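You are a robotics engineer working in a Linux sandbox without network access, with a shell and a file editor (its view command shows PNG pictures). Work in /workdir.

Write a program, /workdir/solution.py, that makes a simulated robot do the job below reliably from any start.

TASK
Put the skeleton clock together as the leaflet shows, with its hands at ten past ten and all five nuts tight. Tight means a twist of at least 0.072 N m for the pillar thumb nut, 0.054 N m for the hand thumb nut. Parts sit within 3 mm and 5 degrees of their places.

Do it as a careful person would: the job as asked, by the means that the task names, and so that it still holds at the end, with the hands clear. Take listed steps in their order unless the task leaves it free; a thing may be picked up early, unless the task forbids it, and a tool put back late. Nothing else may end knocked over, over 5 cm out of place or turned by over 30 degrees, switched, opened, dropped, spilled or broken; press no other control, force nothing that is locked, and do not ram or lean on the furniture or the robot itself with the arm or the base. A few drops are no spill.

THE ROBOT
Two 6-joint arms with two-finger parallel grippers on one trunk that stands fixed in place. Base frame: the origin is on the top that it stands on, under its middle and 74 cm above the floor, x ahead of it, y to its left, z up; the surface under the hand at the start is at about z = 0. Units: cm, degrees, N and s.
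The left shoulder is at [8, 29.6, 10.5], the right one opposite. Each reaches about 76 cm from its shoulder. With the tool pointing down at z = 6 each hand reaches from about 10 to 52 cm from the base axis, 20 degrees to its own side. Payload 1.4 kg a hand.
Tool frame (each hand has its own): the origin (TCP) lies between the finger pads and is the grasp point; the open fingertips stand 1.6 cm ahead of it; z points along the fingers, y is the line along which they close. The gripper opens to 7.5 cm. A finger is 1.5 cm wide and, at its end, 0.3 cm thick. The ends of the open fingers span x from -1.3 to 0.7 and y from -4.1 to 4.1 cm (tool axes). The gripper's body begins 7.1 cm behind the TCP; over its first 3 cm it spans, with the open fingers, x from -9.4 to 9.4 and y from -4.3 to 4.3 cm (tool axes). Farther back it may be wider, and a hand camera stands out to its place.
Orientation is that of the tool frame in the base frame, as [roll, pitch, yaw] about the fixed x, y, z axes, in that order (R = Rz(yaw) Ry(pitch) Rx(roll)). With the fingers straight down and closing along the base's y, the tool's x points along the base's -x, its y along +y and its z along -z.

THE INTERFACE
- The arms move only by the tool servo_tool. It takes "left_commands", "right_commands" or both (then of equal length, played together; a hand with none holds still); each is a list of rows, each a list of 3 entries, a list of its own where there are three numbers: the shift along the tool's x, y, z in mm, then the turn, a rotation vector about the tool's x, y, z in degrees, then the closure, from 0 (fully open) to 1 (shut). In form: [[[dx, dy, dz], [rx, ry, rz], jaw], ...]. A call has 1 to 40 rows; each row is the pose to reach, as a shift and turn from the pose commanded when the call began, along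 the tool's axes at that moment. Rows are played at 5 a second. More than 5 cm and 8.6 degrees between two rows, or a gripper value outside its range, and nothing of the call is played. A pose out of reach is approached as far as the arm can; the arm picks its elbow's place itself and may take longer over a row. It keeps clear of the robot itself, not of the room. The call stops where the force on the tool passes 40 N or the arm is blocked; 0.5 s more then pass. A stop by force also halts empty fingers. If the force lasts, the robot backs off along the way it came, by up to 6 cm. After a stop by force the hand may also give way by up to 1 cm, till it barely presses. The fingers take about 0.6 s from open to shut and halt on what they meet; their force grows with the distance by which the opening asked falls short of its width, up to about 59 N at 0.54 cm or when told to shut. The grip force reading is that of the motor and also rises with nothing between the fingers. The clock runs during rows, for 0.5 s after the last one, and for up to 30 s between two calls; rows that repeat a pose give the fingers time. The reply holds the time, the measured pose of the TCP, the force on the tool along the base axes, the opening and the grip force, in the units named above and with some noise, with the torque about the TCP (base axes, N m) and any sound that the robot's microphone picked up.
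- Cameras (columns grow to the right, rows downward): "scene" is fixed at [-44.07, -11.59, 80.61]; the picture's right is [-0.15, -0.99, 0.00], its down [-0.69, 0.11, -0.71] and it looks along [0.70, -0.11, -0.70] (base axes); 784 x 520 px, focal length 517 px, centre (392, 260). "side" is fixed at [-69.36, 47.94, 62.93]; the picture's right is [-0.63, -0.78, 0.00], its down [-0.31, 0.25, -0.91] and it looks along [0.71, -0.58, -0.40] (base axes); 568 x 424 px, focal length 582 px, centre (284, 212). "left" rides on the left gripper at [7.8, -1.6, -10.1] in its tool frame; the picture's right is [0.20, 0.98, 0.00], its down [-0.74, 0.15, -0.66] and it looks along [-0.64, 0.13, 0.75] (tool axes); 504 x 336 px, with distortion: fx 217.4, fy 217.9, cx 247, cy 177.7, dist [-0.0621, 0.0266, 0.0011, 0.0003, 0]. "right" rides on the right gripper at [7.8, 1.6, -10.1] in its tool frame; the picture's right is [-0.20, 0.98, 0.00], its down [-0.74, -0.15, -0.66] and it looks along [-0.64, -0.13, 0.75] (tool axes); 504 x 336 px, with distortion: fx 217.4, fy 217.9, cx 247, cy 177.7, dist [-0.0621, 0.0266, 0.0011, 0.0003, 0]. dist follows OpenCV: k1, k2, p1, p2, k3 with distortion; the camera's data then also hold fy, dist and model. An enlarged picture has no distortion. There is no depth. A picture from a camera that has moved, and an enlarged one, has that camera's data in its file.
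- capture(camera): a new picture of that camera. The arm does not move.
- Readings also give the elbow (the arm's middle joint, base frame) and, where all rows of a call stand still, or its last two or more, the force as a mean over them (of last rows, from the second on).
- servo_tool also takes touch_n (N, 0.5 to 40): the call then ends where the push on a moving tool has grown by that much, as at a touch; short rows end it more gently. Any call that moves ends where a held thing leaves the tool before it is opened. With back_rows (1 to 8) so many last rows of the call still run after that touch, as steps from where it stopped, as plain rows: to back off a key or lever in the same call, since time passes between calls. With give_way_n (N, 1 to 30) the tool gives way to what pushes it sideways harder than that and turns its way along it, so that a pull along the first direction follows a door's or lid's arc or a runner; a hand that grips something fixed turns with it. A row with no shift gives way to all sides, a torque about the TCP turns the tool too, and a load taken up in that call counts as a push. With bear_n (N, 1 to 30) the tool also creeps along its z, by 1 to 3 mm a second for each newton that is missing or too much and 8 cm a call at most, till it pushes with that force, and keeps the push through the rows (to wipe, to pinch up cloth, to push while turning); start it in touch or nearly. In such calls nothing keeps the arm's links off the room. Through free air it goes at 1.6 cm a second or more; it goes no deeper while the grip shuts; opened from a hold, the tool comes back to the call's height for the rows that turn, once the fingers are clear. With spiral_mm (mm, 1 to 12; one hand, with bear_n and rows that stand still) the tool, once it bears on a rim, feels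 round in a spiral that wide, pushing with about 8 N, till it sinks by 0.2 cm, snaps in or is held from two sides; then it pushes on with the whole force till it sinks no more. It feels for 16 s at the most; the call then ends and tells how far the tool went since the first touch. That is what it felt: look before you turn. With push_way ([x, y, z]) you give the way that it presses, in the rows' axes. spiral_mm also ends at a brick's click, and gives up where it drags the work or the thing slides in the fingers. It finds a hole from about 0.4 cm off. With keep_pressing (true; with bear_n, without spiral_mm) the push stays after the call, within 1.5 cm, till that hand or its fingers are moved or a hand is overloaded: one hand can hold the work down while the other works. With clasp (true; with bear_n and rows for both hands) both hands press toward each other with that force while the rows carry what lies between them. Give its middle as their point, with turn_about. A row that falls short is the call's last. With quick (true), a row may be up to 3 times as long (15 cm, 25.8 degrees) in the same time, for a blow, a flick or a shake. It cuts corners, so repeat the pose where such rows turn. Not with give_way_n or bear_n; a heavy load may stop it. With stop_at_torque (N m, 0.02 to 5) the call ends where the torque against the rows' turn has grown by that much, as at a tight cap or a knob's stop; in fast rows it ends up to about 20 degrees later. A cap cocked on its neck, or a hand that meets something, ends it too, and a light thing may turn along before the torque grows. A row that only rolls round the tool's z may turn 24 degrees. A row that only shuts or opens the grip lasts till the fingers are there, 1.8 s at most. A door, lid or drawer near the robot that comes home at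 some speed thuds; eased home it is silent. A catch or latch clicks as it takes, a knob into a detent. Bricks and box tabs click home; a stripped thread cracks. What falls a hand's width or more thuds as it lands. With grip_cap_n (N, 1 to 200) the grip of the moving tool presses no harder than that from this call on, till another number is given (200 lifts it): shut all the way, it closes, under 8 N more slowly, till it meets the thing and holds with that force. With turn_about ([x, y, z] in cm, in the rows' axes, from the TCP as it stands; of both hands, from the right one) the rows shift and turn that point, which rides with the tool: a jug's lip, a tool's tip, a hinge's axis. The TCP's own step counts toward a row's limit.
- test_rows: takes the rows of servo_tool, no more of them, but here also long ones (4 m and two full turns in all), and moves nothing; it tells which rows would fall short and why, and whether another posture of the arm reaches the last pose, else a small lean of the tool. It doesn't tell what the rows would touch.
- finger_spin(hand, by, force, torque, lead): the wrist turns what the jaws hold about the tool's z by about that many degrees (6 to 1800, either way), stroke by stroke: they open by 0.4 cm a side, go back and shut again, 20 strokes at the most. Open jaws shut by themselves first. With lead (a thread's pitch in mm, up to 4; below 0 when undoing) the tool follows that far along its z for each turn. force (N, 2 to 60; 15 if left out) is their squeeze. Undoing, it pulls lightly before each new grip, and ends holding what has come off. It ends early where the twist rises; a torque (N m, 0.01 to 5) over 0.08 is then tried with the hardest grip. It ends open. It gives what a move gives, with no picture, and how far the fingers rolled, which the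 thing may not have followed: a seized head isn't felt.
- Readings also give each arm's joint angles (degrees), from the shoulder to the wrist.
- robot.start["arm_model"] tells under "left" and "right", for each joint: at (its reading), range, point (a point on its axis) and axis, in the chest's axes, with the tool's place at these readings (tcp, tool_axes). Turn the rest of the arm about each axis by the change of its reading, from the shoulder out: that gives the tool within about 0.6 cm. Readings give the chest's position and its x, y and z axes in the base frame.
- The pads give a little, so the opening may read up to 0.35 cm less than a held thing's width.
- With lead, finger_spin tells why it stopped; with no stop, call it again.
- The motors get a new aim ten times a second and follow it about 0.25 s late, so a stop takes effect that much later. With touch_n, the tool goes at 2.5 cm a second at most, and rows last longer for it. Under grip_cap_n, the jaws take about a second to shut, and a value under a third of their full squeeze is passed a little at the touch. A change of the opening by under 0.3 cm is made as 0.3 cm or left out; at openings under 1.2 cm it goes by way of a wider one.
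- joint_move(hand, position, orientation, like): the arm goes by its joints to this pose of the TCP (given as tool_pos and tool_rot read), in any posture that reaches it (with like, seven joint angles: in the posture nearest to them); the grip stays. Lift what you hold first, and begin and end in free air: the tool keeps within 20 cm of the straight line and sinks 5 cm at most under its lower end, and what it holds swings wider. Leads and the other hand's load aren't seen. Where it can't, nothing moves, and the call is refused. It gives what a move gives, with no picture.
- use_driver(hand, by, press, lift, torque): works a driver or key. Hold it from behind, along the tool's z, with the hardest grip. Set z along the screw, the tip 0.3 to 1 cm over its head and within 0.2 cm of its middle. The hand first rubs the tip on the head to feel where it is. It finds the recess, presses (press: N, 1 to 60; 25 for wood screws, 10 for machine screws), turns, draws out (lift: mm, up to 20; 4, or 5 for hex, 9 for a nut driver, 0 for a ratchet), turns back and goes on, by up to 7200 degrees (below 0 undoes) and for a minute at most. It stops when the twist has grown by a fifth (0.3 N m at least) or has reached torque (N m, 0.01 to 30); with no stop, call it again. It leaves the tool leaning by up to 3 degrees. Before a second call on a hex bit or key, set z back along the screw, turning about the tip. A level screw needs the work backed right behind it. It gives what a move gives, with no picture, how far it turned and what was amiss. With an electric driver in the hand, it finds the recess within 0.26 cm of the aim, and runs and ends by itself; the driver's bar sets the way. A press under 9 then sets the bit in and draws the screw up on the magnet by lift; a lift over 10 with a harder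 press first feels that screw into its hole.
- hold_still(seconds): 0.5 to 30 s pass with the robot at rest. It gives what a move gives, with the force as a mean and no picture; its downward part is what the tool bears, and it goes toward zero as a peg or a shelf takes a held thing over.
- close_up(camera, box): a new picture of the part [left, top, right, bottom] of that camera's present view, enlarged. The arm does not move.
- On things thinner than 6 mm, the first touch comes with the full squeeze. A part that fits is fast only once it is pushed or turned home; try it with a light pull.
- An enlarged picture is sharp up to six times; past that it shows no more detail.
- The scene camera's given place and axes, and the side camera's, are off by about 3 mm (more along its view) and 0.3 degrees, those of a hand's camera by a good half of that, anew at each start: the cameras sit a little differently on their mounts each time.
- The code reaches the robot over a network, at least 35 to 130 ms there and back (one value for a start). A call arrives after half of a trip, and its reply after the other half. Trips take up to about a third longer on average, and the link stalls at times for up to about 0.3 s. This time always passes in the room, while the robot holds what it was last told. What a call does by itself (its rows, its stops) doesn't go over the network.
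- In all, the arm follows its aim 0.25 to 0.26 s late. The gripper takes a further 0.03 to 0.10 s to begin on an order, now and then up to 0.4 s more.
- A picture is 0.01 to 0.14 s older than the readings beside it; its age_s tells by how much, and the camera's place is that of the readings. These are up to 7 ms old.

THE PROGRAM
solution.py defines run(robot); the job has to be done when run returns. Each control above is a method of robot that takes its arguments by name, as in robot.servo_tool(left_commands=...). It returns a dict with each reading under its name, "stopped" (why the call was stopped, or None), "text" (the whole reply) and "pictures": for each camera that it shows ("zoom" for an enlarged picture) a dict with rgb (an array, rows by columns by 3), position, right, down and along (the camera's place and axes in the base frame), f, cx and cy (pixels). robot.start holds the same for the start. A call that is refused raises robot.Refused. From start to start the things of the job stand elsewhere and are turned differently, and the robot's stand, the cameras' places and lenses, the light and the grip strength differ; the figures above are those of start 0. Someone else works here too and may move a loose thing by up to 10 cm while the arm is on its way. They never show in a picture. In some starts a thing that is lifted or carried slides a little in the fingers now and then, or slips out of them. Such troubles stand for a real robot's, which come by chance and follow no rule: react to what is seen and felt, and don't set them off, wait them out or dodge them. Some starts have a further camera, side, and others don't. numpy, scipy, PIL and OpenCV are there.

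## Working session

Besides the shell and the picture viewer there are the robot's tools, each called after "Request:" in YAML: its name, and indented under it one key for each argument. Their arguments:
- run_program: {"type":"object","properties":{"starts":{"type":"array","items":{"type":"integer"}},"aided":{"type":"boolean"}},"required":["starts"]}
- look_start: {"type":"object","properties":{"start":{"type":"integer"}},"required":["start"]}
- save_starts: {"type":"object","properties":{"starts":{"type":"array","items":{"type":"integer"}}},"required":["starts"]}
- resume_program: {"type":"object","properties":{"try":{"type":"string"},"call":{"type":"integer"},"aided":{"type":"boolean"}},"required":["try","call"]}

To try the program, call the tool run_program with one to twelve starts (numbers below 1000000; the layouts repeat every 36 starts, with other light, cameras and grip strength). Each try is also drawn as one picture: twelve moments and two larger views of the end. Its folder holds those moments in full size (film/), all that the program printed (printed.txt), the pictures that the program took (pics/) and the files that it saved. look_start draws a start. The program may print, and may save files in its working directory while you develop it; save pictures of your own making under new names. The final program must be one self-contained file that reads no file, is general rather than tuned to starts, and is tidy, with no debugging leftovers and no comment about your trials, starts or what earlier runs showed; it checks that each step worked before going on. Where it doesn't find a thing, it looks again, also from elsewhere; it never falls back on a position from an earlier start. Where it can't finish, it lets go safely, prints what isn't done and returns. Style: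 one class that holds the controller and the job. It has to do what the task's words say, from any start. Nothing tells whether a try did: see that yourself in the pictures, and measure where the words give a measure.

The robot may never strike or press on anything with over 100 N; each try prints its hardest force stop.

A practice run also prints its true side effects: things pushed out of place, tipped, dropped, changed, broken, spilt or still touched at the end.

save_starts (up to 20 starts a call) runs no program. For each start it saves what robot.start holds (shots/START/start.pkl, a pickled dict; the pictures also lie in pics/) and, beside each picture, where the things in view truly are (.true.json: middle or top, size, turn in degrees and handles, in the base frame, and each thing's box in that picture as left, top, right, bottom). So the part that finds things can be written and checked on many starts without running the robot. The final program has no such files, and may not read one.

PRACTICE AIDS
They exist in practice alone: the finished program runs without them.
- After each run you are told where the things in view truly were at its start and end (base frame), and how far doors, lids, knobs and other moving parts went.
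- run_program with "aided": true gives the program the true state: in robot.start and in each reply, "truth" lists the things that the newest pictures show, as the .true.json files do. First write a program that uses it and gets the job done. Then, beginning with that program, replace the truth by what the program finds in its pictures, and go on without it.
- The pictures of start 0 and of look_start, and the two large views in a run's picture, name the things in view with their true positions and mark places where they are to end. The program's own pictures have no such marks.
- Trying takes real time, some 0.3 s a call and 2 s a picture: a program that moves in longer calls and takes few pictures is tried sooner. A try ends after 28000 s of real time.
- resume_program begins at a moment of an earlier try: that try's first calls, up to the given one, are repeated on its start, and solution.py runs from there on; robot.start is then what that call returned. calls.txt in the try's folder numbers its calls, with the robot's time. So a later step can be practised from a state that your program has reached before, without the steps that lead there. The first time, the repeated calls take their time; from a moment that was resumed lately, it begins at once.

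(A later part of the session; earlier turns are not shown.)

```bash
cd /workdir; cp tmp/src_048/50_control.py src/; cat src/50_control.py
```

```text
# ---------------------------------------------------------------- the controller and the job

PITCHES = np.radians([-58, -51, -44, -35, -25, -12, 0, 8, 16, 24, 32, 39, 44, 48, 51, 58, 65])
SWINGS = np.radians([0, -5, 5, -10, 10])
PLAY = np.radians(0.17)
FLOOR = 5.0
GLARE = 0.06  # bright edges make a held part look this much nearer than it is


class Trouble(Exception):
    """A step did not work out."""


class ClockMaker:
    def __init__(self, robot):
        self.robot, self.reply = robot, robot.start
        self.random = np.random.default_rng(0)
        self.arms = [Arm(name, robot.start) for name in ("left", "right")]
        self.lenses = {name: View(picture) for name, picture in robot.start["pictures"].items()}
        self.board = Thing("backboard", BOARD)
        self.leaflet = Thing("leaflet", LEAFLET)
        self.peg_board = Thing("peg board", PEG_BOARD)
        self.parts = kit()
        self.things = [self.board, self.leaflet, self.peg_board, *self.parts]
        self.walls, self.aimed, self.shunned, self.halt = np.zeros((0, 4)), [], [], ""
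        own = block_diag(np.diag(np.radians([1.8, 1.5, 1.5, 3, 2.5, 3]) ** 2), loose(0.17, tilt=0.2), loose(0.3, tilt=0.25))
        shared = block_diag(np.zeros((12, 12)), loose(1.1, 0.6, 1.0, 2.0))
        self.doubt = block_diag(np.block([[own + shared, shared], [shared, own + shared]]), loose(0.02, tilt=0.02))

    # ------------------------------------------------------------ joint control

    def call(self, control, **arguments):
        try:
            reply = getattr(self.robot, control)(**arguments)
        except self.robot.Refused as refusal:
            raise Trouble(f"a call was refused ({refusal})") from None
        self.reply = {**self.reply, **reply}
        for arm in self.arms:
            if arm.name + "_tool_pos" in reply:
                arm.read, arm.width = arm.solve(arm.stand @ told_pose(reply, arm.name)), reply[arm.name + "_width"]
            if arm.held:
                arm.held.at = arm.tool @ arm.grasp
        return reply

    def take_aim(self, arm):
        """Make the commanded pose a known one: the one the arm is in."""
        arm.aim = arm.mark = arm.read
        with suppress(Trouble):
            self.call("joint_move", hand=arm.name, position=list(self.reply[arm.name + "_tool_pos"]),
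                      orientation=list(self.reply[arm.name + "_tool_rot"]))

    def commands(self, arm, rows, opening):
        steps = inverse(arm.place(arm.aim)) @ arm.place(np.array(rows))
        return {arm.name + "_commands": [[(10 * step[:3, 3]).tolist(), np.degrees(turn_of(step)).tolist(), max(1 - opening / 7.5, 0.0)]
                                         for step in steps]}

    def play(self, arm, aims, **options):
        """Command these read joint angles one row after another; True unless the robot stopped."""
        rows = [arm.aim]
        for aim in aims:
            step = gap(arm.place(rows[-1]), arm.place(aim))
            count = int(max(np.linalg.norm(step[:3]) / 4.6, np.degrees(np.linalg.norm(step[3:])) / 8.0)) + 1
            rows += list(np.linspace(rows[-1], aim, count + 1)[1:])
        for first in range(1, len(rows), 40):
            reply = self.call("servo_tool", **self.commands(arm, rows[first:first + 40], arm.opening), **options)
            arm.aim = rows[first:first + 40][-1]
            halted = self.halt = reply["stopped"] or "short" * ("short" in reply["text"])
            if halted:  # a stop resets the commanded poses of both hands
                self.take_aim(arm)
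                self.take_aim(self.other(arm))
            if arm.held and arm.width < arm.held.width - 0.55:
                part, arm.held = arm.held, None
                self.lose(part, "slipped out of the fingers")
            if halted:
                return False
        return True

    def follow(self, arm, path, **options):
        """Pass one set of joint angles a row, each joint's aim ahead of it by what its friction takes."""
        aims = []
        for read in np.array(path) - arm.offset:
            gain = (read - arm.mark) * arm.way
            turned = gain < -np.radians(0.08)
            arm.way, arm.mark = np.where(turned, -arm.way, arm.way), np.where(turned | (gain > 0), read, arm.mark)
            aims.append(read + np.where(arm.way > 0, arm.band[0], -arm.band[1]))
        arm.goal, arm.landing = arm.place(path[-1]), None
        return self.play(arm, np.clip(aims + aims[-1:], LOWEST - 0.025, HIGHEST + 0.025), **options)

    def paced(self, arm, route, pace):
        """Rows along the route of joint angles, about `pace` cm apart, easing in and out."""
        route = np.array(route)
        tools = arm.place(route)
        lengths = [max(np.linalg.norm(g[:3]), 28 * np.linalg.norm(g[3:]), 20 * np.abs(b - a).max(), 1e-6)
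                   for g, a, b in zip(map(gap, tools, tools[1:]), route, route[1:])]
        marks = np.concatenate([[0], np.cumsum(lengths)])
        count = int(marks[-1] / pace) + 3
        speeds = np.minimum(np.minimum(np.arange(1, count + 1) / 3, np.arange(count, 0, -1) / 3), 1)
        places = np.cumsum(speeds) / speeds.sum() * marks[-1]
        return list(np.stack([np.interp(places, marks, joint) for joint in route.T], 1))

    def line(self, arm, start, goal):
        """Joint angles along the straight way between two tool poses, as far as the arm reaches."""
        step = gap(start, goal)
        shares = np.linspace(0, 1, int(np.linalg.norm(step[:3]) / 0.5) + 2)
        route = arm.solve(np.array([nudged(start, share * step) for share in shares]))
        return route[:max(np.argmin([*(arm.slack(route) > -1.0), False]), 1)]

    def glide(self, arm, goal, pace=0.5, **options):
        """Go on in a straight line from the last goal."""
        return self.follow(arm, self.paced(arm, np.repeat(self.line(arm, arm.goal, goal), 2, 0), pace), **options)

    def stroke(self, arm, goal, rise=2.0):
        """Come down to the pose with every joint turning one way, so that friction holds each back repeatably."""
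        if arm.landing is not None:
            short = np.clip((arm.landing - arm.read) * arm.way, -0.012, 0.012)
            arm.band = np.clip(arm.band + 0.8 * short * [arm.way > 0, arm.way < 0], -0.005, 0.04)
        for share in (1.0, 0.4):
            route = self.line(arm, goal, shifted(goal, UP * rise * share))[::-1]
            if len(route) < 3:
                return self.glide(arm, goal)
            way = np.where(route[-1] - route[-3] > -2e-4, 1, -1)
            extra = -way * np.maximum(share * np.radians([0.8, 1.1, 1.1, 1.4, 1.4, 1.4]) - way * (route[-1] - route[0]), 0)
            top = route[0] + extra
            rows = self.paced(arm, [arm.joints, top], 1.5) + [top]
            for left, aside in zip((0.97, 0.84, 0.68, 0.52, 0.36, 0.24, 0.12, 0), (0.9, 0.6, 0.3, 0.1, 0, 0, 0, 0)):
                rows.append([np.interp(1 - left, np.linspace(0, 1, len(route)), joint) for joint in route.T] + aside * extra)
            arm.mark = arm.read
            if self.follow(arm, rows):
                arm.landing = route[-1] - arm.offset
                return
            if self.halt != "short":
                break
        raise Trouble("the arm was stopped on its way down")

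    def set_jaws(self, arm, opening, **options):
        """Open or shut the fingers, with the joints' aims in the middle of their friction so that none creeps."""
        arm.opening = min(opening, 7.5)
        self.play(arm, [arm.read + (arm.band[0] - arm.band[1]) / 2] * (2 if opening else 4), **options)

    def grip(self, arm, part, force):
        """Shut the fingers; True if they press on something as wide as the part."""
        self.set_jaws(arm, 0.0, grip_cap_n=force)
        if self.reply[arm.name + "_finger_force"] < force / 2:
            self.set_jaws(arm, 0.0)
        self.say("width", arm.width, self.reply[arm.name + "_finger_force"])
        return -0.45 < arm.width - part.width < 0.3

    # ------------------------------------------------------------ keeping clear

    def bodies(self, skip=()):
        """Shape and pose of the known things and of the robot, but for those in `skip`."""
        found = [(thing.solid, thing.at) for thing in self.things if thing.at is not None and thing not in skip]
        found += [(REST_OF_BENCH, self.leaflet.at)] * (self.leaflet.at is not None)
        found += [(Balls(*arm.balls(arm.joints, arm.width)), np.eye(4)) for arm in self.arms if arm not in skip]
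        return found + [(ARM_BASE, pose(arm.base * [1, 1, 0])) for arm in self.arms] + [(CAMERA_POST, np.eye(4))]

    def clearance(self, arm, joints, width, floor=0.0, skip=(), laden=False):
        """For each set of joint angles, the least gap between the arm and anything else, up to 4 cm."""
        centres, radii = arm.balls(joints, width)
        own = np.linalg.norm(centres[:, :5, None] - centres[:, None, -5:], axis=3) - radii[:5, None] - radii[-5:]
        if laden and arm.held:
            load = carry(arm.place(joints) @ arm.grasp, arm.held.points)
            centres, radii = np.concatenate([load, centres], 1), np.concatenate([np.zeros(load.shape[1]), radii])
        radii = np.broadcast_to(radii, centres.shape[:2])
        room = np.minimum(centres[..., 2] - radii - floor, (centres @ self.walls[:, :3].T + self.walls[:, 3]).min(2, initial=99) - radii)
        low, high = centres.min((0, 1)) - 12, centres.max((0, 1)) + 12
        for body, at in self.bodies([arm, arm.held, *skip]):
            middle = carry(at, body.middle)
            if np.linalg.norm(np.clip(middle, low, high) - middle) < body.radius:
                near = ((centres - middle) ** 2).sum(2) < (radii + body.radius + 6.5) ** 2
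                near[:, -10:] &= body is not ARM_BASE
                wary = 0.4 if body is CAMERA_POST or body is ARM_BASE else 2.5 * isinstance(body, Balls)
                if near.any():
                    room[near] = np.minimum(room[near], body.distance(carry(inverse(at), centres[near])) - radii[near] - wary)
        return np.min([room.min(1), own.min((1, 2)), np.minimum(self.keep_out(arm, joints, width) + 1.8, 4.0)], 0)

    def keep_out(self, arm, joints, width):
        """How far the hand, placed as the arm's readings have it, stays out of the room that the robot keeps round its fixed parts."""
        centres, radii = arm.balls(joints - arm.offset, width)
        big = np.flatnonzero((radii[:-10] > 0.5) | (radii[:-10] < 0.16))
        points = carry(inverse(arm.stand), centres[:, big]).reshape(-1, 3)
        room = np.min([CAMERA_POST.distance(points) - 1.5, *(KEPT_CLEAR.distance(points - a.base * [1, 1, 0]) for a in self.arms)], 0)
        return (room.reshape(len(joints), -1) - radii[big]).min(1)

    def objection(self, arm, tool, opening):
        """A cost for what the robot, by its own test, has against going down to that tool pose and a little round it."""
        shifts = [(0, 0, 3), (0, 0, 1.5), (0, 0, 0), (0, 0, -0.6), *(rz(yaw) @ (0.7, 0, 0) for yaw in YAWS[::6])]
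        near = np.array([arm.solve(shifted(tool, shift)) for shift in np.array(shifts)]) - arm.offset
        rows, short = [*np.linspace(arm.aim, near[0], 13)[1:-1], *near], [14]
        with suppress(Trouble):
            listed = re.search(r"short: row ([\d, ]*\d)", self.call("test_rows", **self.commands(arm, rows, opening))["text"])
            short = [int(row) for row in listed[1].split(",")] if listed else []
        return np.inf if 14 in short else 4.0 * sum(row > 11 for row in short)

    def route(self, arm, goal, margin):
        """Joint angles that lead to the goal clear of everything (two trees grown toward each other)."""
        ends = np.array([arm.joints, goal])
        width = max(arm.width, arm.opening)
        spare = self.clearance(arm, ends, width, FLOOR, laden=True) - 0.25
        scale = np.array([40, 40, 35, 25, 20, 10.0])

        def free(a, b):
            way = np.linspace(a, b, int(np.linalg.norm((b - a) * scale) / 1.5) + 2)
            away = np.linalg.norm((way[:, None] - ends) * scale, axis=2)
            need = np.minimum((spare + 0.12 * away).min(1), margin)
            return all((self.clearance(arm, way[part], width, FLOOR, laden=True) > need[part]).all()
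                       for part in (slice(2, None, 5), slice(None)) if len(way[part]))

        trees, path = [[(ends[0], None)], [(ends[1], None)]], list(ends) if free(*ends) else None
        for turn in range(1500):
            if path:
                break
            near = ends[0] + self.random.uniform() * (ends[1] - ends[0]) if turn % 3 else ends[turn % 2]
            sample = near + self.random.normal(size=6) * np.array([0.3, 0.3, 0.3, 0.35, 0.25, 0.3]) * self.random.uniform(0.2, 1 + turn / 150)
            sample = np.clip(sample, LOWEST + arm.offset + 0.02, HIGHEST + arm.offset - 0.02)
            joined = []
            for tree in trees:
                node = min(tree, key=lambda n: np.linalg.norm((n[0] - sample) * scale))
                if free(node[0], sample):
                    tree.append((sample, node))
                    joined.append(tree[-1])
            if len(joined) == 2:
                halves = [[], []]
                for half, node in zip(halves, joined):
                    while node:
                        half.append(node[0])
                        node = node[1]
                path = halves[0][::-1] + halves[1][1:]
        if not path:
            raise Trouble("no free way for the arm")
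        for _ in range(12 * (len(path) > 2)):
            i, j = sorted(self.random.choice(len(path) - 1, 2))
            a, b = (path[k] + self.random.uniform() * (path[k + 1] - path[k]) for k in (i, j))
            if i < j and free(a, b):
                path = path[:i + 1] + [a, b] + path[j + 1:]
        return path

    def travel(self, arm, goal, margin=2.0):
        """Go round everything to these joint angles; if stopped, back off and take a wider way."""
        for wider in (0, 1.0, 1.8):
            rows = self.paced(arm, self.route(arm, goal, min(margin + wider, 3.9)), 2.2 if arm.held else 3.2)
            arm.mark = arm.read
            if self.follow(arm, rows):
                return
            passed = np.abs(np.array(rows) - arm.joints).max(1).argmin()
            arm.mark = arm.read
            self.follow(arm, self.paced(arm, [arm.joints, *rows[max(passed - 3, 0):passed + 1][::-1]], 2.0))
        raise Trouble("the arm was stopped on its way")

    def get_to(self, arm, goal, margin=2.0):
        """Clear the way and go to these joint angles; False if the arm doesn't get there."""
        try:
            self.make_way(arm, goal)
            self.travel(arm, goal, margin)
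        except Trouble as trouble:
            self.say("TROUBLE on the way", trouble)
            return False
        return True

    def other(self, arm):
        return self.arms[1 - self.arms.index(arm)]

    def apart(self, arm, joints, other_joints):
        """For each set of joint angles, the least gap between the arm and the other one at those."""
        centres, radii = arm.balls(joints, arm.width)
        body = Balls(*self.other(arm).balls(other_joints, self.other(arm).width))
        return (body.distance(centres.reshape(-1, 3)).reshape(centres.shape[:2]) - radii).min(1)

    def park(self, arm, goals=()):
        """Fold the arm up, turned outward as far as there is room, and clear of the other arm's next joint angles."""
        folds, yaws = [(-22, 5), (-35, 5), (20, -45), (-58, 25), (42, -62)], [60, 45, 80, 30, 100, 15, 0, -15, -40]
        poses = np.radians([[np.sign(arm.base[1]) * yaw, *fold, -15, 0, 0] for fold in folds for yaw in yaws])
        merit = self.clearance(arm, poses, arm.width, FLOOR)
        for goal in goals:
            merit = np.minimum(merit, self.apart(arm, poses, goal) / 2.5)
        merit -= np.add.outer([0, 0.02, 0.5, 0.5, 0.6], 0.04 * np.arange(len(yaws))).ravel()
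        goal = poses[np.argmax(merit + 0.5 * (np.abs(poses - arm.joints).max(1) < 0.1))]
        if np.abs(goal - arm.joints).max() > 0.1:
            self.travel(arm, goal, 3.0)

    def park_both(self):
        for arm in self.arms:
            with suppress(Trouble):
                self.park(arm)

    def make_way(self, arm, *goals):
        """Park the other arm clear of these joint angles."""
        self.park(self.other(arm), goals)
        if goals and self.apart(arm, np.array(goals), self.other(arm).joints).min() < 1.3:
            raise Trouble("the other arm is in the way")
```

```bash
cd /workdir; cat src/60_look.py; ls runs/048_start60 runs/048_start60/film
```

```text
    # ------------------------------------------------------------ looking

    def lens(self, camera):
        """The whole field of a fixed camera (by name) or of an arm's."""
        if not isinstance(camera, Arm):
            return self.lenses[camera]
        self.lenses[camera.name].frame = camera.camera(camera.joints)
        return self.lenses[camera.name]

    def shoot(self, camera, box=(0, 0, 1, 1), skip=()):
        """A picture of that part of the camera's field, with what may hide things in it."""
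        lens, arm = self.lens(camera), camera if isinstance(camera, Arm) else None
        reply = self.call("close_up", camera=arm.name if arm else camera, box=(box * np.tile(lens.size, 2)).tolist())
        view = View(reply["pictures"]["zoom"], lens.frame)
        if arm:
            arm.read = arm.solve(arm.stand @ view.told @ inverse(arm.mount))
            view.frame = arm.camera(arm.joints)
        view.hidden = self.bodies([arm, *skip]) + ([(fingers(arm.width), arm.tool)] if arm else [])
        return view

    def snap(self, camera, points, skip=(), margin=0.5):
        """An enlarged picture of these points."""
        lens = self.lens(camera)
        places = np.clip(lens.project(points) / lens.size, 0, 1)
        low, high = places.min(0), places.max(0)
        half = np.clip(((high - low) / 2 + margin * lens.scale(np.mean(points, 0)) / lens.size).max(), 1 / 12, 0.5)
        middle = np.clip((low + high) / 2, half, 1 - half)
        return self.shoot(camera, np.clip([*(middle - half), *(middle + half)], 0, 1), skip)

    def slope_of(self, arm, at):
        """How a pose that the arm's camera tells depends on what is being learnt, and its covariance from the joints' play."""
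        slope, first, sway = np.zeros((6, 42)), 18 * self.arms.index(arm), arm.sway(arm.joints, at)
        slope[:, first:first + 18] = sway
        return slope, PLAY ** 2 * sway[:, :6] @ sway[:, :6].T

    def doubt_of(self, arm, at):
        slope, play = self.slope_of(arm, at)
        return slope @ self.doubt @ slope.T + play

    def learn(self, miss, slope, noise):
        """A Kalman step for both arms' joint offsets, camera mounts and stands and for the backboard's pose."""
        gain = self.doubt @ slope.T @ np.linalg.inv(slope @ self.doubt @ slope.T + noise)
        step = gain @ miss
        for arm, (offset, shift, stand) in zip(self.arms, step[:36].reshape(2, 3, 6)):
            arm.offset, arm.shift, arm.stand = arm.offset + offset, arm.shift + shift, nudged(np.eye(4), stand) @ arm.stand
        self.doubt = self.doubt - gain @ slope @ self.doubt
        self.place_board(nudged(self.board.at, step[36:]))

    def place_board(self, at):
        for part in self.parts:
            if part.seated:
                part.at = at @ inverse(self.board.at) @ part.at
        self.board.at = at

    def find(self, view, solid, at, spread, turns=(0.0,), pivot=None):
        """The best fit (pose, covariance, share of edges found) near a pose that is known as `spread` says.

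        The search starts from these turns about the pivot's z axis, or else about the upright.
        """
        pivot = pose(carry(at, solid.middle)) if pivot is None else pivot
        reach = 3 * np.sqrt(np.linalg.eigvalsh(spread[:3, :3])[-1])
        guesses = [at]
        if reach > 0.45:
            grain = min(max(solid.radius / 25, 0.06), 0.25)
            turned = [pivot @ pose(axes=rz(turn)) @ inverse(pivot) @ at for turn in turns]
            guesses = [guess for _, guess in slide(view, solid, turned, reach, grain=grain)]
            reach = 0.25 + 0.07 * solid.radius * (reach > 2)
        fits = [fit([view], solid, guess, spread, max(reach, 0.2), mean=at) for guess in guesses]
        best = max(fits, key=lambda f: f[2], default=(at, spread, 0.0))
        turn = self.read_dial(view, best[0]) if solid is DIAL else 0.0
        return fit([view], solid, best[0] @ pose(axes=rz(turn)), spread, 0.15) if abs(turn) > 0.04 else best

    def read_dial(self, view, at):
        """How much farther the dial is turned than this pose has it, by its numerals; 0 if they can't be read."""
        points = carry(at, DIAL_RING.reshape(-1, 3))
        pixels = view.project(points)
        seen = (view.inside(pixels) & unhidden(view.frame[:3, 3], points, view.hidden, -0.2)).reshape(DIAL_INK.shape)
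        tones = np.tile(view.sample(pixels.reshape(*DIAL_INK.shape, 2))[..., 0], 3)
        ink = cv2.morphologyEx(tones, cv2.MORPH_BLACKHAT, np.ones((7, 7)))
        ink = (ink / (cv2.blur(cv2.dilate(ink.max(0)[None], np.ones((1, 31))), (15, 1)) + 0.1))[:, 360:720]
        ink = (ink - (ink * seen).sum() / (seen.sum() + 1)) * seen
        match = np.fft.irfft(np.fft.rfft(ink) * np.conj(np.fft.rfft(DIAL_INK))).sum(0)
        return wrap(np.radians(match.argmax())) * (match.max() > 0.35 * np.linalg.norm(ink) * np.linalg.norm(DIAL_INK))

    def see_fingers(self, arm):
        """Learn how the camera sits from where it sees the fingertips."""
        solid = fingers(arm.width)
        view = self.snap(arm, carry(arm.tool, [(x, y, z) for x, z in ((0, 1.5), (-2, -2)) for y in (-2.5, 2.5)]))
        view.hidden = []
        seen, spread, found = self.find(view, solid, arm.tool, loose(0.2, tilt=0.4))
        if found > 0.4:
            slope = self.slope_of(arm, seen)[0] * (np.arange(42) % 18 // 6 == 1)
            self.learn(gap(seen, arm.tool), slope, 2 * spread + loose(0.02, tilt=1.0))
        return found

    def see_board(self, arm):
        """The backboard's pose as the arm's camera sees it from here, or None; the calibration learns from it."""
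        slope, play = self.slope_of(arm, self.board.at)
        slope[:, 36:] = -np.eye(6)
        spread = slope @ self.doubt @ slope.T + play + loose(0.06, tilt=0.1, turn=0.4)
        dial = [part for part in self.parts if part.solid is DIAL and part.seated]
        solid, turns = BOARD_WITH_DIAL if dial else BOARD, int(33 * np.sqrt(spread[5, 5]))
        view = self.snap(arm, carry(self.board.at, BOARD.corners), [self.board, *dial], 3 * np.sqrt(spread.diagonal()[:3].max()))
        seen, spread, found = self.find(view, solid, self.board.at, spread, 0.07 * np.arange(-turns, turns + 1))
        self.note("board", view, solid, seen, found, gap(self.board.at, seen))
        if found < 0.45:
            return None
        first = 18 * self.arms.index(arm)
        self.doubt[36:, 36:] += loose(0.015, 0, 0, 0.07)
        self.doubt[first:first + 6, first:first + 6] += np.eye(6) * np.radians(0.02) ** 2
        self.learn(gap(seen, self.board.at), slope, 4 * spread + loose(0.02, tilt=0.08) + play)
        return arm.camera(arm.joints) @ inverse(view.frame) @ seen

    def outlooks(self, arm, target, distance, count, margin=3.0, floor=FLOOR):
        """Joint angles, well apart, from which the arm's camera sees the target from about that far."""
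        n = 3000
        joints = self.random.uniform(LOWEST + 0.08, HIGHEST - 0.08, (n, 6))
        toward = np.arctan2(*(target - arm.base)[1::-1])
        joints[:, 0], joints[:, 1], joints[:, 4:] = toward + joints[:, 0] / 4, self.random.uniform(-0.6, 1.0, n), joints[:, 4:] * [0.35, 0.45]
        joints[:, 2:4] = self.random.uniform([-1.0, -1.2], [0.8, -0.12], (n, 2))
        cameras = arm.camera(joints)
        local = np.einsum("nji,nj->ni", cameras[:, :3, :3], target - cameras[:, :3, 3])
        away = np.linalg.norm(local, axis=1)
        steep = (cameras[:, 2, 3] - target[2]) / away
        cost = 3 * np.abs(np.log(away / distance)) + 4 * np.maximum(0.7 - steep, 0) + 0.3 * np.abs(joints - arm.joints).max(1)
        good = (np.abs(local[:, 0]) < 0.55 * local[:, 2]) & (np.abs(local[:, 1] + 0.3 * local[:, 2]) < 0.17 * local[:, 2]) & (arm.slack(joints) > 3)
        good &= arm.place(joints)[:, 2, 3] > floor + margin + TIP
        order = np.flatnonzero(good)[np.argsort(cost[good])][:80]
        if len(order):
            order = order[self.clearance(arm, joints[order], arm.width, FLOOR, laden=True) > margin]
        chosen = []
        for _ in range(min(count, len(order))):
            apart = np.min([np.linalg.norm(joints[order] - other, axis=1) for other in chosen] or [0 * order], 0)
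            chosen.append(joints[order[np.argmax(1.5 * apart - cost[order])]])
        return chosen

    def visits(self, target, distance, floor=FLOOR):
        """Take the arms, the nearer one first, to places from which they see the target; yields the arm at each."""
        for arm in sorted(self.arms, key=lambda arm: np.linalg.norm(arm.base - target)):
            self.make_way(arm)
            for joints in self.outlooks(arm, target, distance, 2, floor=floor):
                if self.get_to(arm, joints):
                    yield arm

    def calibrate(self, arm):
        """Learn the arm's errors and its camera's place from views of the backboard."""
        self.set_jaws(arm, 3.0)
        views = [joints for away in (27, 40) for joints in self.outlooks(arm, self.board.at[:3, 3] + 3 * UP, away, 4, margin=3.9)]
        for i, joints in enumerate(views):
            if self.get_to(arm, joints, 3.5 if i == 0 else 2.5):
                if i < 2:
                    self.see_fingers(arm)
                self.see_board(arm)

    def watch_board(self, arm):
        """As see_board, but looking ever wider if the backboard has been moved."""
        for slack in (0, 0.7, 4.0):
            self.doubt[36:, 36:] += loose(slack, 0, 0, 6 * slack)
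            seen = self.see_board(arm)
            if seen is not None:
                return seen
        self.board.sure = False
        raise Trouble("the backboard is not where it was")

    def see_part(self, arm, part, afresh=False):
        """Look at a loose part where it is believed to be; `afresh` also asks whether it leans or lies."""
        solid, spread = part.solid, part.spread + self.doubt_of(arm, part.at)
        view = self.snap(arm, carry(part.at, solid.corners), [part], 0.3 + 3 * np.sqrt(spread.diagonal()[:3].max()))
        seen, known, found = self.find(view, solid, part.at, spread, SWINGS if spread[5, 5] > 0.08 ** 2 else (0,))
        score = support(view, solid, seen)
        if afresh and score < 0.5:
            for other, _, at, _ in self.recognise(view, view.project(carry(part.at, part.points)), [solid], False):
                if other > max(score, 0.3):
                    score, seen, known = other, at, solid.leeway(at, 0.3, 0.3) / 4
        self.note(part.name, view, solid, seen, (found, score), gap(part.at, seen))
        if score < 0.22 + 0.1 * afresh and found < 0.5:
            self.lose(part, "is not where it was")
        part.at, part.spread = solid.squared(seen), known + loose(0.03, tilt=0.2)

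    def see_held(self, arm, slack=0.1):
        """Look how the held part sits in the fingers, more widely if it seems to have slid; False if it isn't seen."""
        part, pads, fits = arm.held, arm.tool @ pose((0, 0, 1)), []
        view = self.snap(arm, carry(part.at, part.solid.corners), [part], 0.8)
        for slid, tipped, turns in ((slack, 0.3 * slack, 0), (0.3, 0.12, 0), (0.4, 0.3, 4)):
            spread = passed_on(np.diag([slid, 0.03, slid, 0.012, tipped, 0.2 * slid * part.keyed + 1e-3]) ** 2, pads, part.at)
            seen, _, found = self.find(view, part.solid, part.at, spread, 0.13 * np.arange(-turns, turns + 1), pads @ pose(axes=rx(np.pi / 2)))
            fits.append((found - 0.04 * len(fits), seen))
            if max(f[0] for f in fits) > part.likeness - 0.06 * len(fits):
                break
        found, seen = max(fits, key=lambda f: f[0])
        self.note("held", view, part.solid, seen, (found, len(fits)), gap(part.at, seen))
        if found > 0.3:
            part.at, part.likeness, arm.grasp = seen, found, inverse(arm.tool) @ seen
        return found > 0.3

    def see_seated(self, arm, part, board, height=0.0):
        """How far the part on its pin is from its seat, in the board's axes."""
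        seat = board @ part.seat
        view = self.snap(arm, carry(seat, part.solid.corners), [part], 0.8)
        spread = loose(0.03, 0.16, 3.0 if part.solid is MINUTE_HAND else 0.5, 6 * part.keyed)
        seen, _, found = self.find(view, part.solid, shifted(seat, UP * height), spread, SWINGS if part.keyed else (0,))
        self.note("seated", view, part.solid, seen, (found, support(view, part.solid, seen)), gap(seat, seen))
        return gap(part.seat, inverse(board) @ seen) if found > 0.36 else None

    def lose(self, part, why):
        """Forget where the part is, but for the place round which to search."""
        part.near, part.at, part.seated = part.at[:3, 3] * [1, 1, 0], None, False
        raise Trouble(f"the {part.name} {why}")

    def note(self, *_):
        pass
runs/048_start60:
b
calls.txt
film
film.png
log.txt
o
pics
printed.txt
q
solution.py

runs/048_start60/film:
00_0s.png
01_24s.png
02_50s.png
03_71s.png
04_93s.png
05_121s.png
06_158s.png
07_202s.png
08_250s.png
09_322s.png
10_421s.png
11_496s.png
```

```bash
cd /workdir; head -30 runs/042_start60/log.txt | cut -c1-200; echo; head -40 runs/042_start60/calls.txt; ls runs/048_start60/pics | head -60; cat runs/048_start60/printed.txt | tail -30 | cut -c1-300; cat dev/p7.py
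```

```text
[6 t7 c1]   see backboard 0.6970114038606974 [ 1.21 -1.73 -0.49  0.13  0.14 -3.17]
[7 t7 c1]   see backboard 0.08130179980510777 [ 3.89 -3.86  0.02 -0.03 -0.22  0.36]
[8 t7 c2]   see backboard 0.06043101051666349 [ 5.62  0.78  0.02 -0.19  0.2  94.44]
[9 t7 c2]   see backboard 0.08797742224091136 [-3.73  0.72  0.01 -0.03 -0.07 -0.31]
[11 t7 c3]   see backboard 0.0781890185321077 [ -5.06   2.94  -0.02  -0.    -0.11 -82.99]
[12 t7 c3]   see backboard 0.10468416561797833 [ -0.34  -3.2    0.01   0.09  -0.14 -29.92]
[13 t7 c3]   see backboard 0.07786707799800431 [   0.97  -10.95    0.12    0.86    2.79 -145.1 ]
[14 t7 c4]   see backboard 0.17764518999991843 [-2.54  0.74  0.   -0.14 -0.3  61.2 ]
[16 t7 c4]   see leaflet 0.959565375593313 [-0.53 -0.19 -0.12  0.23 -0.07 -1.05]
[18 t7 c5]   see peg board 0.7037640451056475 [-0.28 -1.77 -0.36  0.63 -0.06 89.17]
[24 t22 c5]   see board 0.6376170972637807 [-0.87 -1.17 -0.78  0.53  3.73 -2.33]
[27 t26 c5]   see board 0.7083722014321595 [ 0.23  1.26 -0.31  2.19  0.91  0.25]
[30 t34 c5]   see board 0.7468197043830237 [-0.04  0.08 -0.04 -0.04  0.43  0.38]
[32 t36 c6]   see board 0.7357820016131786 [ 0.15 -0.32 -0.1  -0.42  0.11 -0.23]
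[34 t38 c6]   see board 0.6852175869357722 [-0.03  0.01 -0.06 -0.11  0.09  0.26]
[36 t42 c6]   see board 0.7226343075639472 [-0.05  0.1  -0.02  0.04  0.09  0.07]
[38 t44 c6]   see board 0.7300939465059056 [-0.17 -0.31 -0.02 -0.24  0.18 -0.24]
[40 t47 c6]   see board 0.7128202443702826 [ 0.12  0.18  0.08  0.33 -0.21 -0.09]
[45 t56 c6]   see board 0.6896776744674862 [-1.44  0.64  0.22 -0.55  1.42  1.88]
[49 t62 c6]   see board 0.7138148502819894 [ 0.23 -0.18  0.14 -0.28 -0.46  0.13]
[51 t65 c7]   see board 0.7479268810980321 [ 0.24 -0.04 -0.01  0.15  0.25 -0.46]
[53 t68 c7]   see board 0.7258486185482598 [-0.01 -0.08  0.05 -0.17 -0.11  0.17]
[55 t71 c7]   see board 0.7341945274526498 [-0.01 -0.3  -0.2  -0.2   0.13 -0.16]
[57 t74 c7]   see board 0.7923482028867084 [-0.2   0.16 -0.06 -0.04  0.2   0.02]
[59 t79 c7]   see board 0.7753833379083566 [-0.05 -0.02 -0.08 -0.19  0.09  0.25]
[61 t83 c7]   see board 0.7589574082108975 [ 0.1  -0.18 -0.18 -0.26  0.1  -0.32]
[64 t92 c8] look left 125.0 833.12 [-53.83  -9.85  -9.34 -18.68 -24.58  41.33]
[65 t92 c8]   see leaflet 0.5194355040872967 [ 0.22 -0.23  0.03 -0.07  0.09 -0.09]
[70 t92 c8]   blob [12.87 -0.8 ] 786
[70 t92 c9]   found [('front plate', 0.67, [11.0, -1.0]), ('front plate', 0.31, [11.0, -1.0])]

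1 0.8 s joint_move
2 1.6 s joint_move
3 4.3 s servo_tool
4 7.1 s servo_tool
5 7.2 s close_up
6 7.4 s close_up
7 7.9 s close_up
8 8.3 s close_up
9 8.8 s close_up
10 9.3 s close_up
11 9.5 s close_up
12 9.9 s close_up
13 10.3 s close_up
14 10.8 s close_up
15 11.2 s close_up
16 11.5 s close_up
17 11.8 s close_up
18 11.9 s close_up
19 15.4 s servo_tool
20 17.6 s servo_tool
21 19.0 s servo_tool
22 22.3 s servo_tool
23 22.3 s close_up
24 22.4 s close_up
25 26.3 s servo_tool
26 26.4 s close_up
27 26.5 s close_up
28 29.2 s servo_tool
29 33.5 s servo_tool
30 33.6 s close_up
31 36.2 s servo_tool
32 36.3 s close_up
33 38.5 s servo_tool
34 38.6 s close_up
35 41.5 s servo_tool
36 41.6 s close_up
37 44.0 s servo_tool
38 44.1 s close_up
39 46.9 s servo_tool
40 47.0 s close_up
000_left.json
000_left.png
000_right.json
000_right.png
000_scene.json
000_scene.png
000_side.json
000_side.png
006_zoom.json
006_zoom.png
007_zoom.json
007_zoom.png
008_zoom.json
008_zoom.png
009_zoom.json
009_zoom.png
010_zoom.json
010_zoom.png
011_zoom.json
011_zoom.png
012_zoom.json
012_zoom.png
013_zoom.json
013_zoom.png
014_zoom.json
014_zoom.png
015_zoom.json
015_zoom.png
016_zoom.json
016_zoom.png
017_zoom.json
017_zoom.png
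018_zoom.json
018_zoom.png
019_zoom.json
019_zoom.png
020_zoom.json
020_zoom.png
021_zoom.json
021_zoom.png
022_zoom.json
022_zoom.png
023_zoom.json
023_zoom.png
024_zoom.json
024_zoom.png
026_zoom.json
026_zoom.png
105_zoom.json
105_zoom.png
108_zoom.json
108_zoom.png
112_zoom.json
112_zoom.png
1160_zoom.json
1160_zoom.png
116_zoom.json
116_zoom.png
120_zoom.json
120_zoom.png
cannon pinion FAILED the robot keeps the hand from that place
done
class Near(Dev):
    limit=520
    def put_on(self,arm,at):
        p=arm.held; self.say('PICKED',p.name); self.set_down(arm,self.place_for(arm)); p.seated=True
    def set_down(self,arm,at):
        p=arm.held; super().set_down(arm,at); p.seated=True
    def job(self):
        for arm in self.arms: self.take_aim(arm)
        self.find_room(); self.find_peg_board([n for n in ("scene","side") if n in self.lenses]); self.cheat()
        for arm in self.arms: self.park_both(); self.calibrate(arm)
        self.park_both(); self.place_walls()
        for p in self.parts:
            if p.at is None: continue
            m=carry(p.at,p.solid.middle); x,y=abs(m[0]-6),abs(abs(m[1])-30)
            if min(np.hypot(max(x-4,0),max(y-10.2,0)),np.hypot(x,y)-5.3)<3.2:
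                p.sure=False; p.spread=loose(.6,.3,.5,0); c=self.calls
                try: self.fit_part(p); print(p.name,'fetched in',self.calls-c,'calls')
                except Trouble as t: print(p.name,'FAILED',t)
@guard
def run(robot):
    Near(robot).job()
```

View /workdir/runs/048_start60/film/01_24s.png

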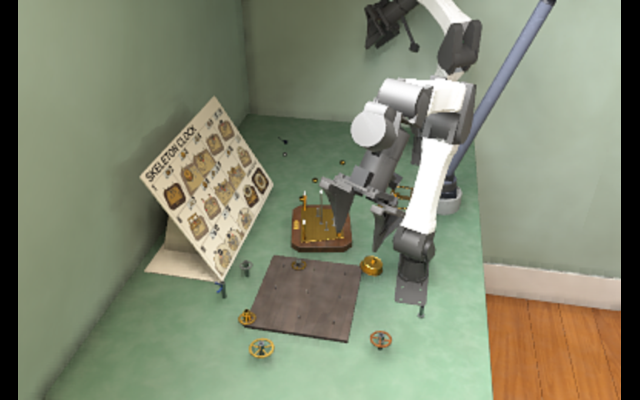

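View /workdir/runs/048_start60/film/02_50s.png

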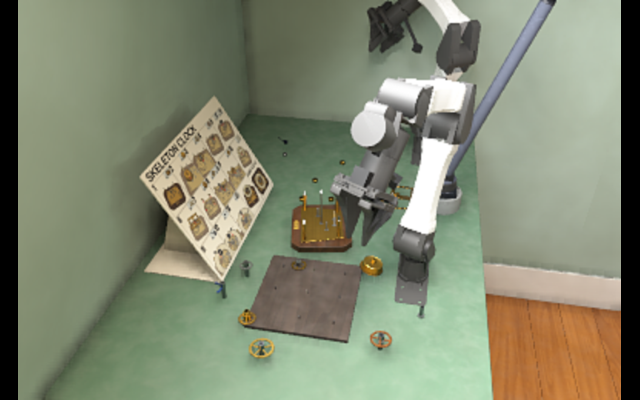

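```bash
cd /workdir; cat src/65_search.py | sed -n 1,140p; grep -n "def job" -A70 src/80_job.py; grep -n "def cheat" -A30 dev/*.py | head -60
```

```text
    # ------------------------------------------------------------ searching

    def find_big(self, thing, face, places, yaws, turns, cameras):
        """Look for a big thing at these places with one camera after another; True if it is found."""
        best, thing.at = 0.55, None
        for camera in cameras:
            for guess in hunt([self.shoot(camera)], face, places, yaws, 4):
                doubt = self.doubt_of(camera, guess) if isinstance(camera, Arm) else loose(0.7, 0.05, 0.1, 0.5)
                view = self.snap(camera, carry(guess, face), [thing], 6)
                at, _, found = self.find(view, thing.solid, guess, doubt + loose(1.5, 0.1, 0.3, 10), turns)
                seen, view.hidden = len(visible_edges(view, thing.solid, at)[0]), []
                found *= min(2 * seen / max(len(visible_edges(view, thing.solid, at)[0]), 150), 1)
                self.note(thing.name, view, thing.solid, at, found, gap(guess, at))
                if found > best:
                    best, thing.spread = found, doubt
                    thing.at = pose(view.on_level(view.project(at[:3, 3])), rz(heading(at)))
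                if best > 0.7:
                    return True
        return thing.at is not None

    def find_room(self):
        """Find the backboard and the leaflet, which tells where the walls are, with the arms drawn in."""
        fixed = [name for name in ("scene", "side") if name in self.lenses]
        yaws = [arm.joints[0] for arm in self.arms]
        for inward in (0, 0.6, 0.3, 0.9):
            for arm, yaw in zip(self.arms, yaws):
                with suppress(Trouble):
                    self.travel(arm, np.array([yaw - np.sign(arm.base[1]) * inward, -0.17, -0.3, -0.35, 0, 0]))
            cameras = fixed + self.arms * (inward > 0)
            if self.board.at is None:
                self.find_big(self.board, BOARD_FACE, lattice(-10, 76, -76, 76, 2), YAWS[:12], YAWS, cameras)
            if self.board.at is not None:
                places = lattice(-56, 56, -56, 56, 2)
                places = places[np.abs(np.linalg.norm(places, axis=1) - 36) < 20] + self.board.at[:3, 3]
                if self.find_big(self.leaflet, LEAFLET_FACE, places, np.radians(np.arange(-180, 1, 7.5)), [0], cameras):
                    return self.place_walls()
        raise Trouble("the backboard and the leaflet were not found")

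    def place_walls(self):
        """One wall is behind the leaflet; the other is taken to be as near as the things on the bench allow."""
        back = inverse(self.leaflet.at)
        places = [arm.base for arm in self.arms] + [thing.at[:3, 3] for thing in self.things if thing.at is not None]
        self.walls = np.array([[0, -1, 0, 10.5], [-1, 0, 0, max(carry(back, places)[:, 0].max() + 10, 52)]]) @ back

    def bench(self, places):
        """How far these places lie inside the part of the bench where the kit may be."""
        back = inverse(self.leaflet.at)
        x, y, _ = np.moveaxis(carry(back, places), -1, 0)
        return np.min([64 - np.abs(x), 6 - y, y - min(carry(back, arm.base)[1] for arm in self.arms) + 10], 0)

    def sunk(self, corners):
        """How far a thing with these corners has to rise to rest on the table or the peg board."""
        peg_board = self.peg_board.at
        raised = peg_board is not None and PEG_BOARD.distance(carry(inverse(peg_board), corners) * [1, 1, 0] + UP / 2) < 0
        return (raised - corners[:, 2]).max()

    def rest(self, solid, axes, view, pixel):
        """The pose in which the solid, so turned, rests with its middle at that pixel."""
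        corners, height = (solid.corners - solid.middle) @ axes.T, 1.0
        for _ in range(3):
            height += self.sunk(corners + view.on_level(pixel, height))
        return pose(view.on_level(pixel, height) - axes @ solid.middle, axes)

    def recognise(self, view, pixels, solids, upright):
        """Sightings (score, solid, pose, eye) of these solids, upright or else tipped, among the edges at these pixels."""
        low, high = pixels.min(0), pixels.max(0)
        size = np.linalg.norm(high - low) / view.scale(view.on_level((low + high) / 2, 1))
        cells = tuple(np.clip(pixels, 0, view.size - 1).astype(int).T[::-1])
        sightings = []
        for solid in (solid for solid in solids if size > 1.2 * solid.radius - 0.5):
            guesses = [self.rest(solid, axes, view, (low + high) / 2) for axes in solid.stances(upright)]
            reach = 0.5 + max(size / 5, size / 2 - solid.radius)
            for match, guess in slide(view, solid, guesses, reach, 3, grain=0.06 + solid.radius / 40):
                guess = self.rest(solid, guess[:3, :3], view, view.project(carry(guess, solid.middle)))
                if match < 0.15:
                    break
                elif upright:
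                    at = fit([view], solid, guess, solid.leeway(guess, 0.6, 0.3), 0.2 + solid.radius / 20)[0]
                elif solid.turned or lean(guess) > 45:
                    at = self.find(view, solid, guess, solid.leeway(guess, 0.3, 0.3), SWINGS)[0]
                else:
                    at = self.find(view, solid, guess, loose(0.4, 0.3, 10, 180), YAWS, guess)[0]
                within, around = (cover(view, [(solid, at)], 1, grow)[cells].sum() for grow in (0.25, 1.3))
                score = support(view, solid, at) * min(exposed(view, solid, at) + 0.2, 1) - 0.4 * (1 - within / (around + 1))
                if score > 0.2:
                    at = at @ pose(axes=rz(self.read_dial(view, at))) if solid is DIAL else at
                    sightings.append((score - 0.04 * (not upright), solid, at, view.frame[:3, 3]))
        return sightings

    def bare(self, arm, joints, points, grow):
        """Which points on the bench the arm's camera sees clear of the robot and of the known things."""
        eye, (centres, radii) = arm.camera(joints)[:3, 3], arm.balls(joints, arm.width)
        apart = np.linalg.norm(centres - eye, axis=1) > radii + 1
        own = [(fingers(arm.width), arm.place(joints)), (Balls(centres[apart], radii[apart]), np.eye(4))]
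        return unhidden(eye, points, own, -0.3) & unhidden(eye, points, self.bodies([arm, self.peg_board]), -grow)

    def in_sight(self, arm, joints, cells):
        """Which cells of the table the arm's camera sees well with these joint angles."""
        lens = self.lenses[arm.name]
        lens.frame = arm.camera(joints)
        way = lens.frame[:3, 3] - cells
        good = lens.inside(lens.project(cells), 18) & (np.linalg.norm(way, axis=1) < np.minimum(58, way[:, 2] / 0.6))
        for step in ((1.5, 0, 0), (-1.5, 0, 0), (0, 1.5, 0), (0, -1.5, 0)):
            good[good] = self.bare(arm, joints, cells[good] + step, 0.8)
        return good

    def next_look(self, cells, weights):
        """The arm and the joint angles from which most of the unseen cells can be seen, and their weight."""
        options = [(0.0, None, None)]
        for target in cells[self.random.choice(len(cells), 5, p=weights / weights.sum())]:
            for arm in self.arms:
                for joints in self.outlooks(arm, target, 42, 4, floor=9):
                    options.append((weights[self.in_sight(arm, joints, cells)].sum(), arm, joints))
        return max(options, key=lambda o: o[0])

    def see_big(self, arm, thing, face):
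        """Bring the belief about a big thing into line with what the arm's camera shows of it."""
        if exposed(self.lens(arm), thing.solid, thing.at) > 0.2:
            view = self.snap(arm, carry(thing.at, face), [thing], 2)
            at = self.find(view, thing.solid, thing.at, loose(0.5, 0.15, 0.4, 1.5))[0]
            self.note(thing.name, view, thing.solid, at, support(view, thing.solid, at), gap(thing.at, at))
            if support(view, thing.solid, at) > 0.45:
                thing.at = at

    def patches(self, arm):
        """Groups of points on the bench where the arm's camera shows edges that nothing known explains."""
        marks = np.zeros((800, 800), np.uint8)
        for u, v in ((0, 0), (0.48, 0), (0, 0.48), (0.48, 0.48)):
            view = self.shoot(arm, (u, v, u + 0.52, v + 0.52), [self.peg_board])
            busy = view.busy().astype(np.uint8)
            if self.peg_board.at is not None:
                for point in carry(self.peg_board.at, PEG_BOARD.outline(carry(inverse(self.peg_board.at), view.frame[:3, 3]), 0.2)[0]):
                    if view.inside(view.project(point), -10):
                        cv2.circle(busy, view.project(point).round().astype(int), int(0.25 * view.scale(point)) + 2, 0, -1)
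            points = view.on_level(np.argwhere(busy)[:, ::-1], 0.5)
            marks[tuple(np.clip(points[:, :2] * 4 + 400, 0, 799).astype(int).T)] = 1
            self.quad(view, arm)
        cells = np.argwhere(marks)
        points = np.column_stack([(cells - 399.5) / 4, np.full(len(cells), 0.5)])
dev/harness.py:52:    def cheat(self):
dev/harness.py-53-        th = list(self.start['truth']); allth = pickle.load(open('/workdir/tmp/allth.pkl', 'rb'))
dev/harness.py-54-        s = min(allth, key=lambda k: sum(np.linalg.norm(np.subtract(t['centre'], [u['centre'] for u in allth[k] if u['name'] == t['name']] or [[99] * 3]), axis=1).min() for t in th))
dev/harness.py-55-        th = list(allth[s]); self.leaflet.at = pickle.load(open('/workdir/tmp/leaf.pkl', 'rb'))[s]
dev/harness.py-56-        if LOG:
dev/harness.py-57-            for u in (60, 230, 400):
dev/harness.py-58-                for v in (110, 270):
dev/harness.py-59-                    for t in self.call('close_up', camera='scene', box=[u, v, u + 260, v + 172]).get('truth', []):
dev/harness.py-60-                        if 'nut' in t['name'] and not any(o['name'] == t['name'] and o['centre'] == t['centre'] for o in th): th.append(t)
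dev/harness.py-61-        def tp(t, mid=(0, 0)):
dev/harness.py-62-            R = rz(np.radians(t['yaw'])); return pose(np.array([*t['centre'][:2], t['foot_top_z'][0]]) - R @ [*mid, 0], R)
dev/harness.py-63-        self.board.at = tp([t for t in th if t['name'] == 'clock backboard'][0])
dev/harness.py-64-        for p in self.parts:
dev/harness.py-65-            m = [t for t in th if t['name'] == NAMES.get(p.name, 'pillar thumb nut')]
dev/harness.py-66-            if m:
dev/harness.py-67-                th.remove(m[0]); p.at = tp(m[0], {'anchor': (.55, 0), 'hour hand': (0, 1.45), 'minute hand': (0, 2.35)}.get(p.name, (0, 0))); p.spread = loose(.3, .1, .5, 3 * p.keyed)
dev/harness.py-68-        L = self.leaflet.at; self.walls = np.array([[*-L[:3, 1], L[:3, 1] @ L[:3, 3] + 11]])
dev/harness.py-69-        self.say('layout', s, 'missing', [p.name for p in self.parts if p.at is None])
```

```bash
cd /workdir; diff -rq tmp/src_048 src; python3 dev/final.py; python3 tmp/r4.py; python3 -m py_compile solution.py && echo compiled; wc solution.py; sed -n 1,32p solution.py; grep -n "self.say\|self.note\|self.quad\|self.blob\|open(\|pickle\|truth" solution.py; grep -n "    def work\|    def run\|^def run\|    def assemble" solution.py; tail -110 solution.py
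```

```text
unused hunt score
2133 lines; longest 148
undefined p top
undefined outline top
undefined x top
undefined y top
undefined x0 top
undefined x1 top
undefined y0 top
undefined y1 top
undefined a top
undefined radius top
undefined lo top
undefined hi top
undefined rest top
undefined i top
undefined z top
undefined j top
missing attrs set() unused methods {'__init__', 'work'}
unused globals []
[[-0.96  0.3   0.   61.02]
 [-0.3  -0.96  0.   -6.99]
 [ 0.    0.    1.    0.2 ]
 [ 0.    0.    0.    1.  ]]
compiled
  2132  14647 117040 solution.py
"""Puts the skeleton clock together with two soft arms, steering by the hand cameras.

The things are known by their shapes, which are fitted to the edges in the pictures. The backboard serves to learn the
arms' errors; each part is then found, taken, threaded onto its pin and checked, and each nut is run down till it is tight.
"""

import re
from contextlib import suppress
from itertools import islice, product

import cv2
import numpy as np
from scipy.linalg import block_diag
from scipy.spatial import ConvexHull
from scipy.spatial.distance import cdist
from scipy.spatial.transform import Rotation

UP = np.array([0.0, 0.0, 1.0])
YAWS = np.radians(np.arange(0, 360, 15))


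# ---------------------------------------------------------------- rigid motions (cm, radians)

def unit(v):
    v = np.asarray(v, float)
    return v / max(np.linalg.norm(v), 1e-12)


def spin(vector):
    return cv2.Rodrigues(np.asarray(vector, float))[0]


2117:    def work(self):
2131:def run(robot):
            self.screw(part)
        else:
            move = part.balks % 3 == 2 and self.fetch(part) or self.plan(part) or self.fetch(part)
            part.balks += 1
            if not move:
                part.sure = False
                raise Trouble(f"the {part.name} cannot be reached")
            arm, hold, at = move
            final = np.linalg.norm(at[:3, 3] - carry(self.board.at, part.seat[:3, 3])) < 0.1
            if self.pick(arm, part, hold):
                part.balks = 0
                (self.put_on if final else self.set_down)(arm, at)

    def find_again(self, part):
        """Look for a lost part: on its pin if it was lost there, then all over the bench."""
        seat = carry(self.board.at, part.seat[:3, 3])
        if part.near is not None and np.hypot(*(part.near - seat)[:2]) < 1.5:
            if any(self.check_seat(arm, part) for arm in islice(self.visits(seat, 20), 2)):
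                return
        self.search([part], part.near)
        if part.at is None:
            raise Trouble(f"the {part.name} was not found")

    def find_board_again(self):
        was = self.board.at
        for arm in self.visits(was[:3, 3], 42, floor=14):
            found = self.find_big(self.board, BOARD_FACE, lattice(-16, 17, -16, 17, 2) + was[:3, 3], YAWS[:12], YAWS, [arm])
            seen, self.board.at = self.board.at, was
            if found:
                self.place_board(seen)
                self.doubt[36:, 36:] += loose(0.7, 0, 0, 2)
                self.board.sure = True
                return
        raise Trouble("the backboard was not found again")

    def recover(self):
        """Get the fingers out of the work, and put whatever they hold on the table."""
        for arm in self.arms:
            for _ in range(4):
                self.shunned += self.aimed
                self.aimed, arm.goal, arm.mark = [], arm.tool, arm.read
                with suppress(Trouble):
                    if not arm.held and arm.width > 0.6:
                        self.set_jaws(arm, max(arm.opening, arm.width + 0.9 * (arm.opening < arm.width - 0.3)))
                    self.lift(arm, 4 * (arm.tool[2, 3] < 18))
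                    if arm.held:
                        self.set_down(arm, self.place_for(arm))
                    break
            if arm.held:
                raise Trouble(f"the {arm.held.name} cannot be put down")

    def fit_part(self, part):
        troubles, self.shunned = [], []
        for _ in range(30):
            try:
                self.advance(part)
            except (Trouble, ValueError, IndexError) as trouble:
                troubles.append(str(trouble))
                self.recover()
                if troubles.count(troubles[-1]) == 8:
                    raise Trouble(troubles[-1]) from None
            if part.done:
                return
        raise Trouble(f"the {part.name} does not come to rest in its place")

    def survey(self):
        """Find the furniture, learn the arms' errors and find the parts."""
        for arm in self.arms:
            self.take_aim(arm)
        self.find_room()
        self.find_peg_board([name for name in ("scene", "side") if name in self.lenses])
        for arm in self.arms:
            self.park_both()
            self.calibrate(arm)
        self.park_both()
        self.search(self.parts)

    def inspect(self):
        """See that tightening the last nut has left the hands at their time."""
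        for part in self.parts[-3:-1]:
            part.seated = any(self.check_seat(arm, part) and part.seated for arm in islice(self.visits(part.at[:3, 3], 18), 3))

    def withdraw(self):
        """Leave nothing in the fingers, and fold the arms up clear of the work."""
        if self.board.at is not None:
            with suppress(Trouble):
                self.recover()
        for arm in self.arms:
            if arm.held:
                with suppress(Trouble):
                    self.glide(arm, shifted(arm.tool, UP * self.sunk(carry(arm.held.at, arm.held.solid.corners))), touch_n=15)
                    self.let_go(arm, 6)
        self.park_both()

    def work(self):
        try:
            self.survey()
            for part in self.parts:
                self.fit_part(part)
            self.inspect()
        except Trouble as trouble:
            print(f"Stopped: {trouble}.")
        finally:
            self.withdraw()
        left = [part.name for part in self.parts if not part.done]
        print(f"Not done: {', '.join(left)}." if left else "The clock is put together, with its nuts tight.")


def run(robot):
    ClockMaker(robot).work()
```

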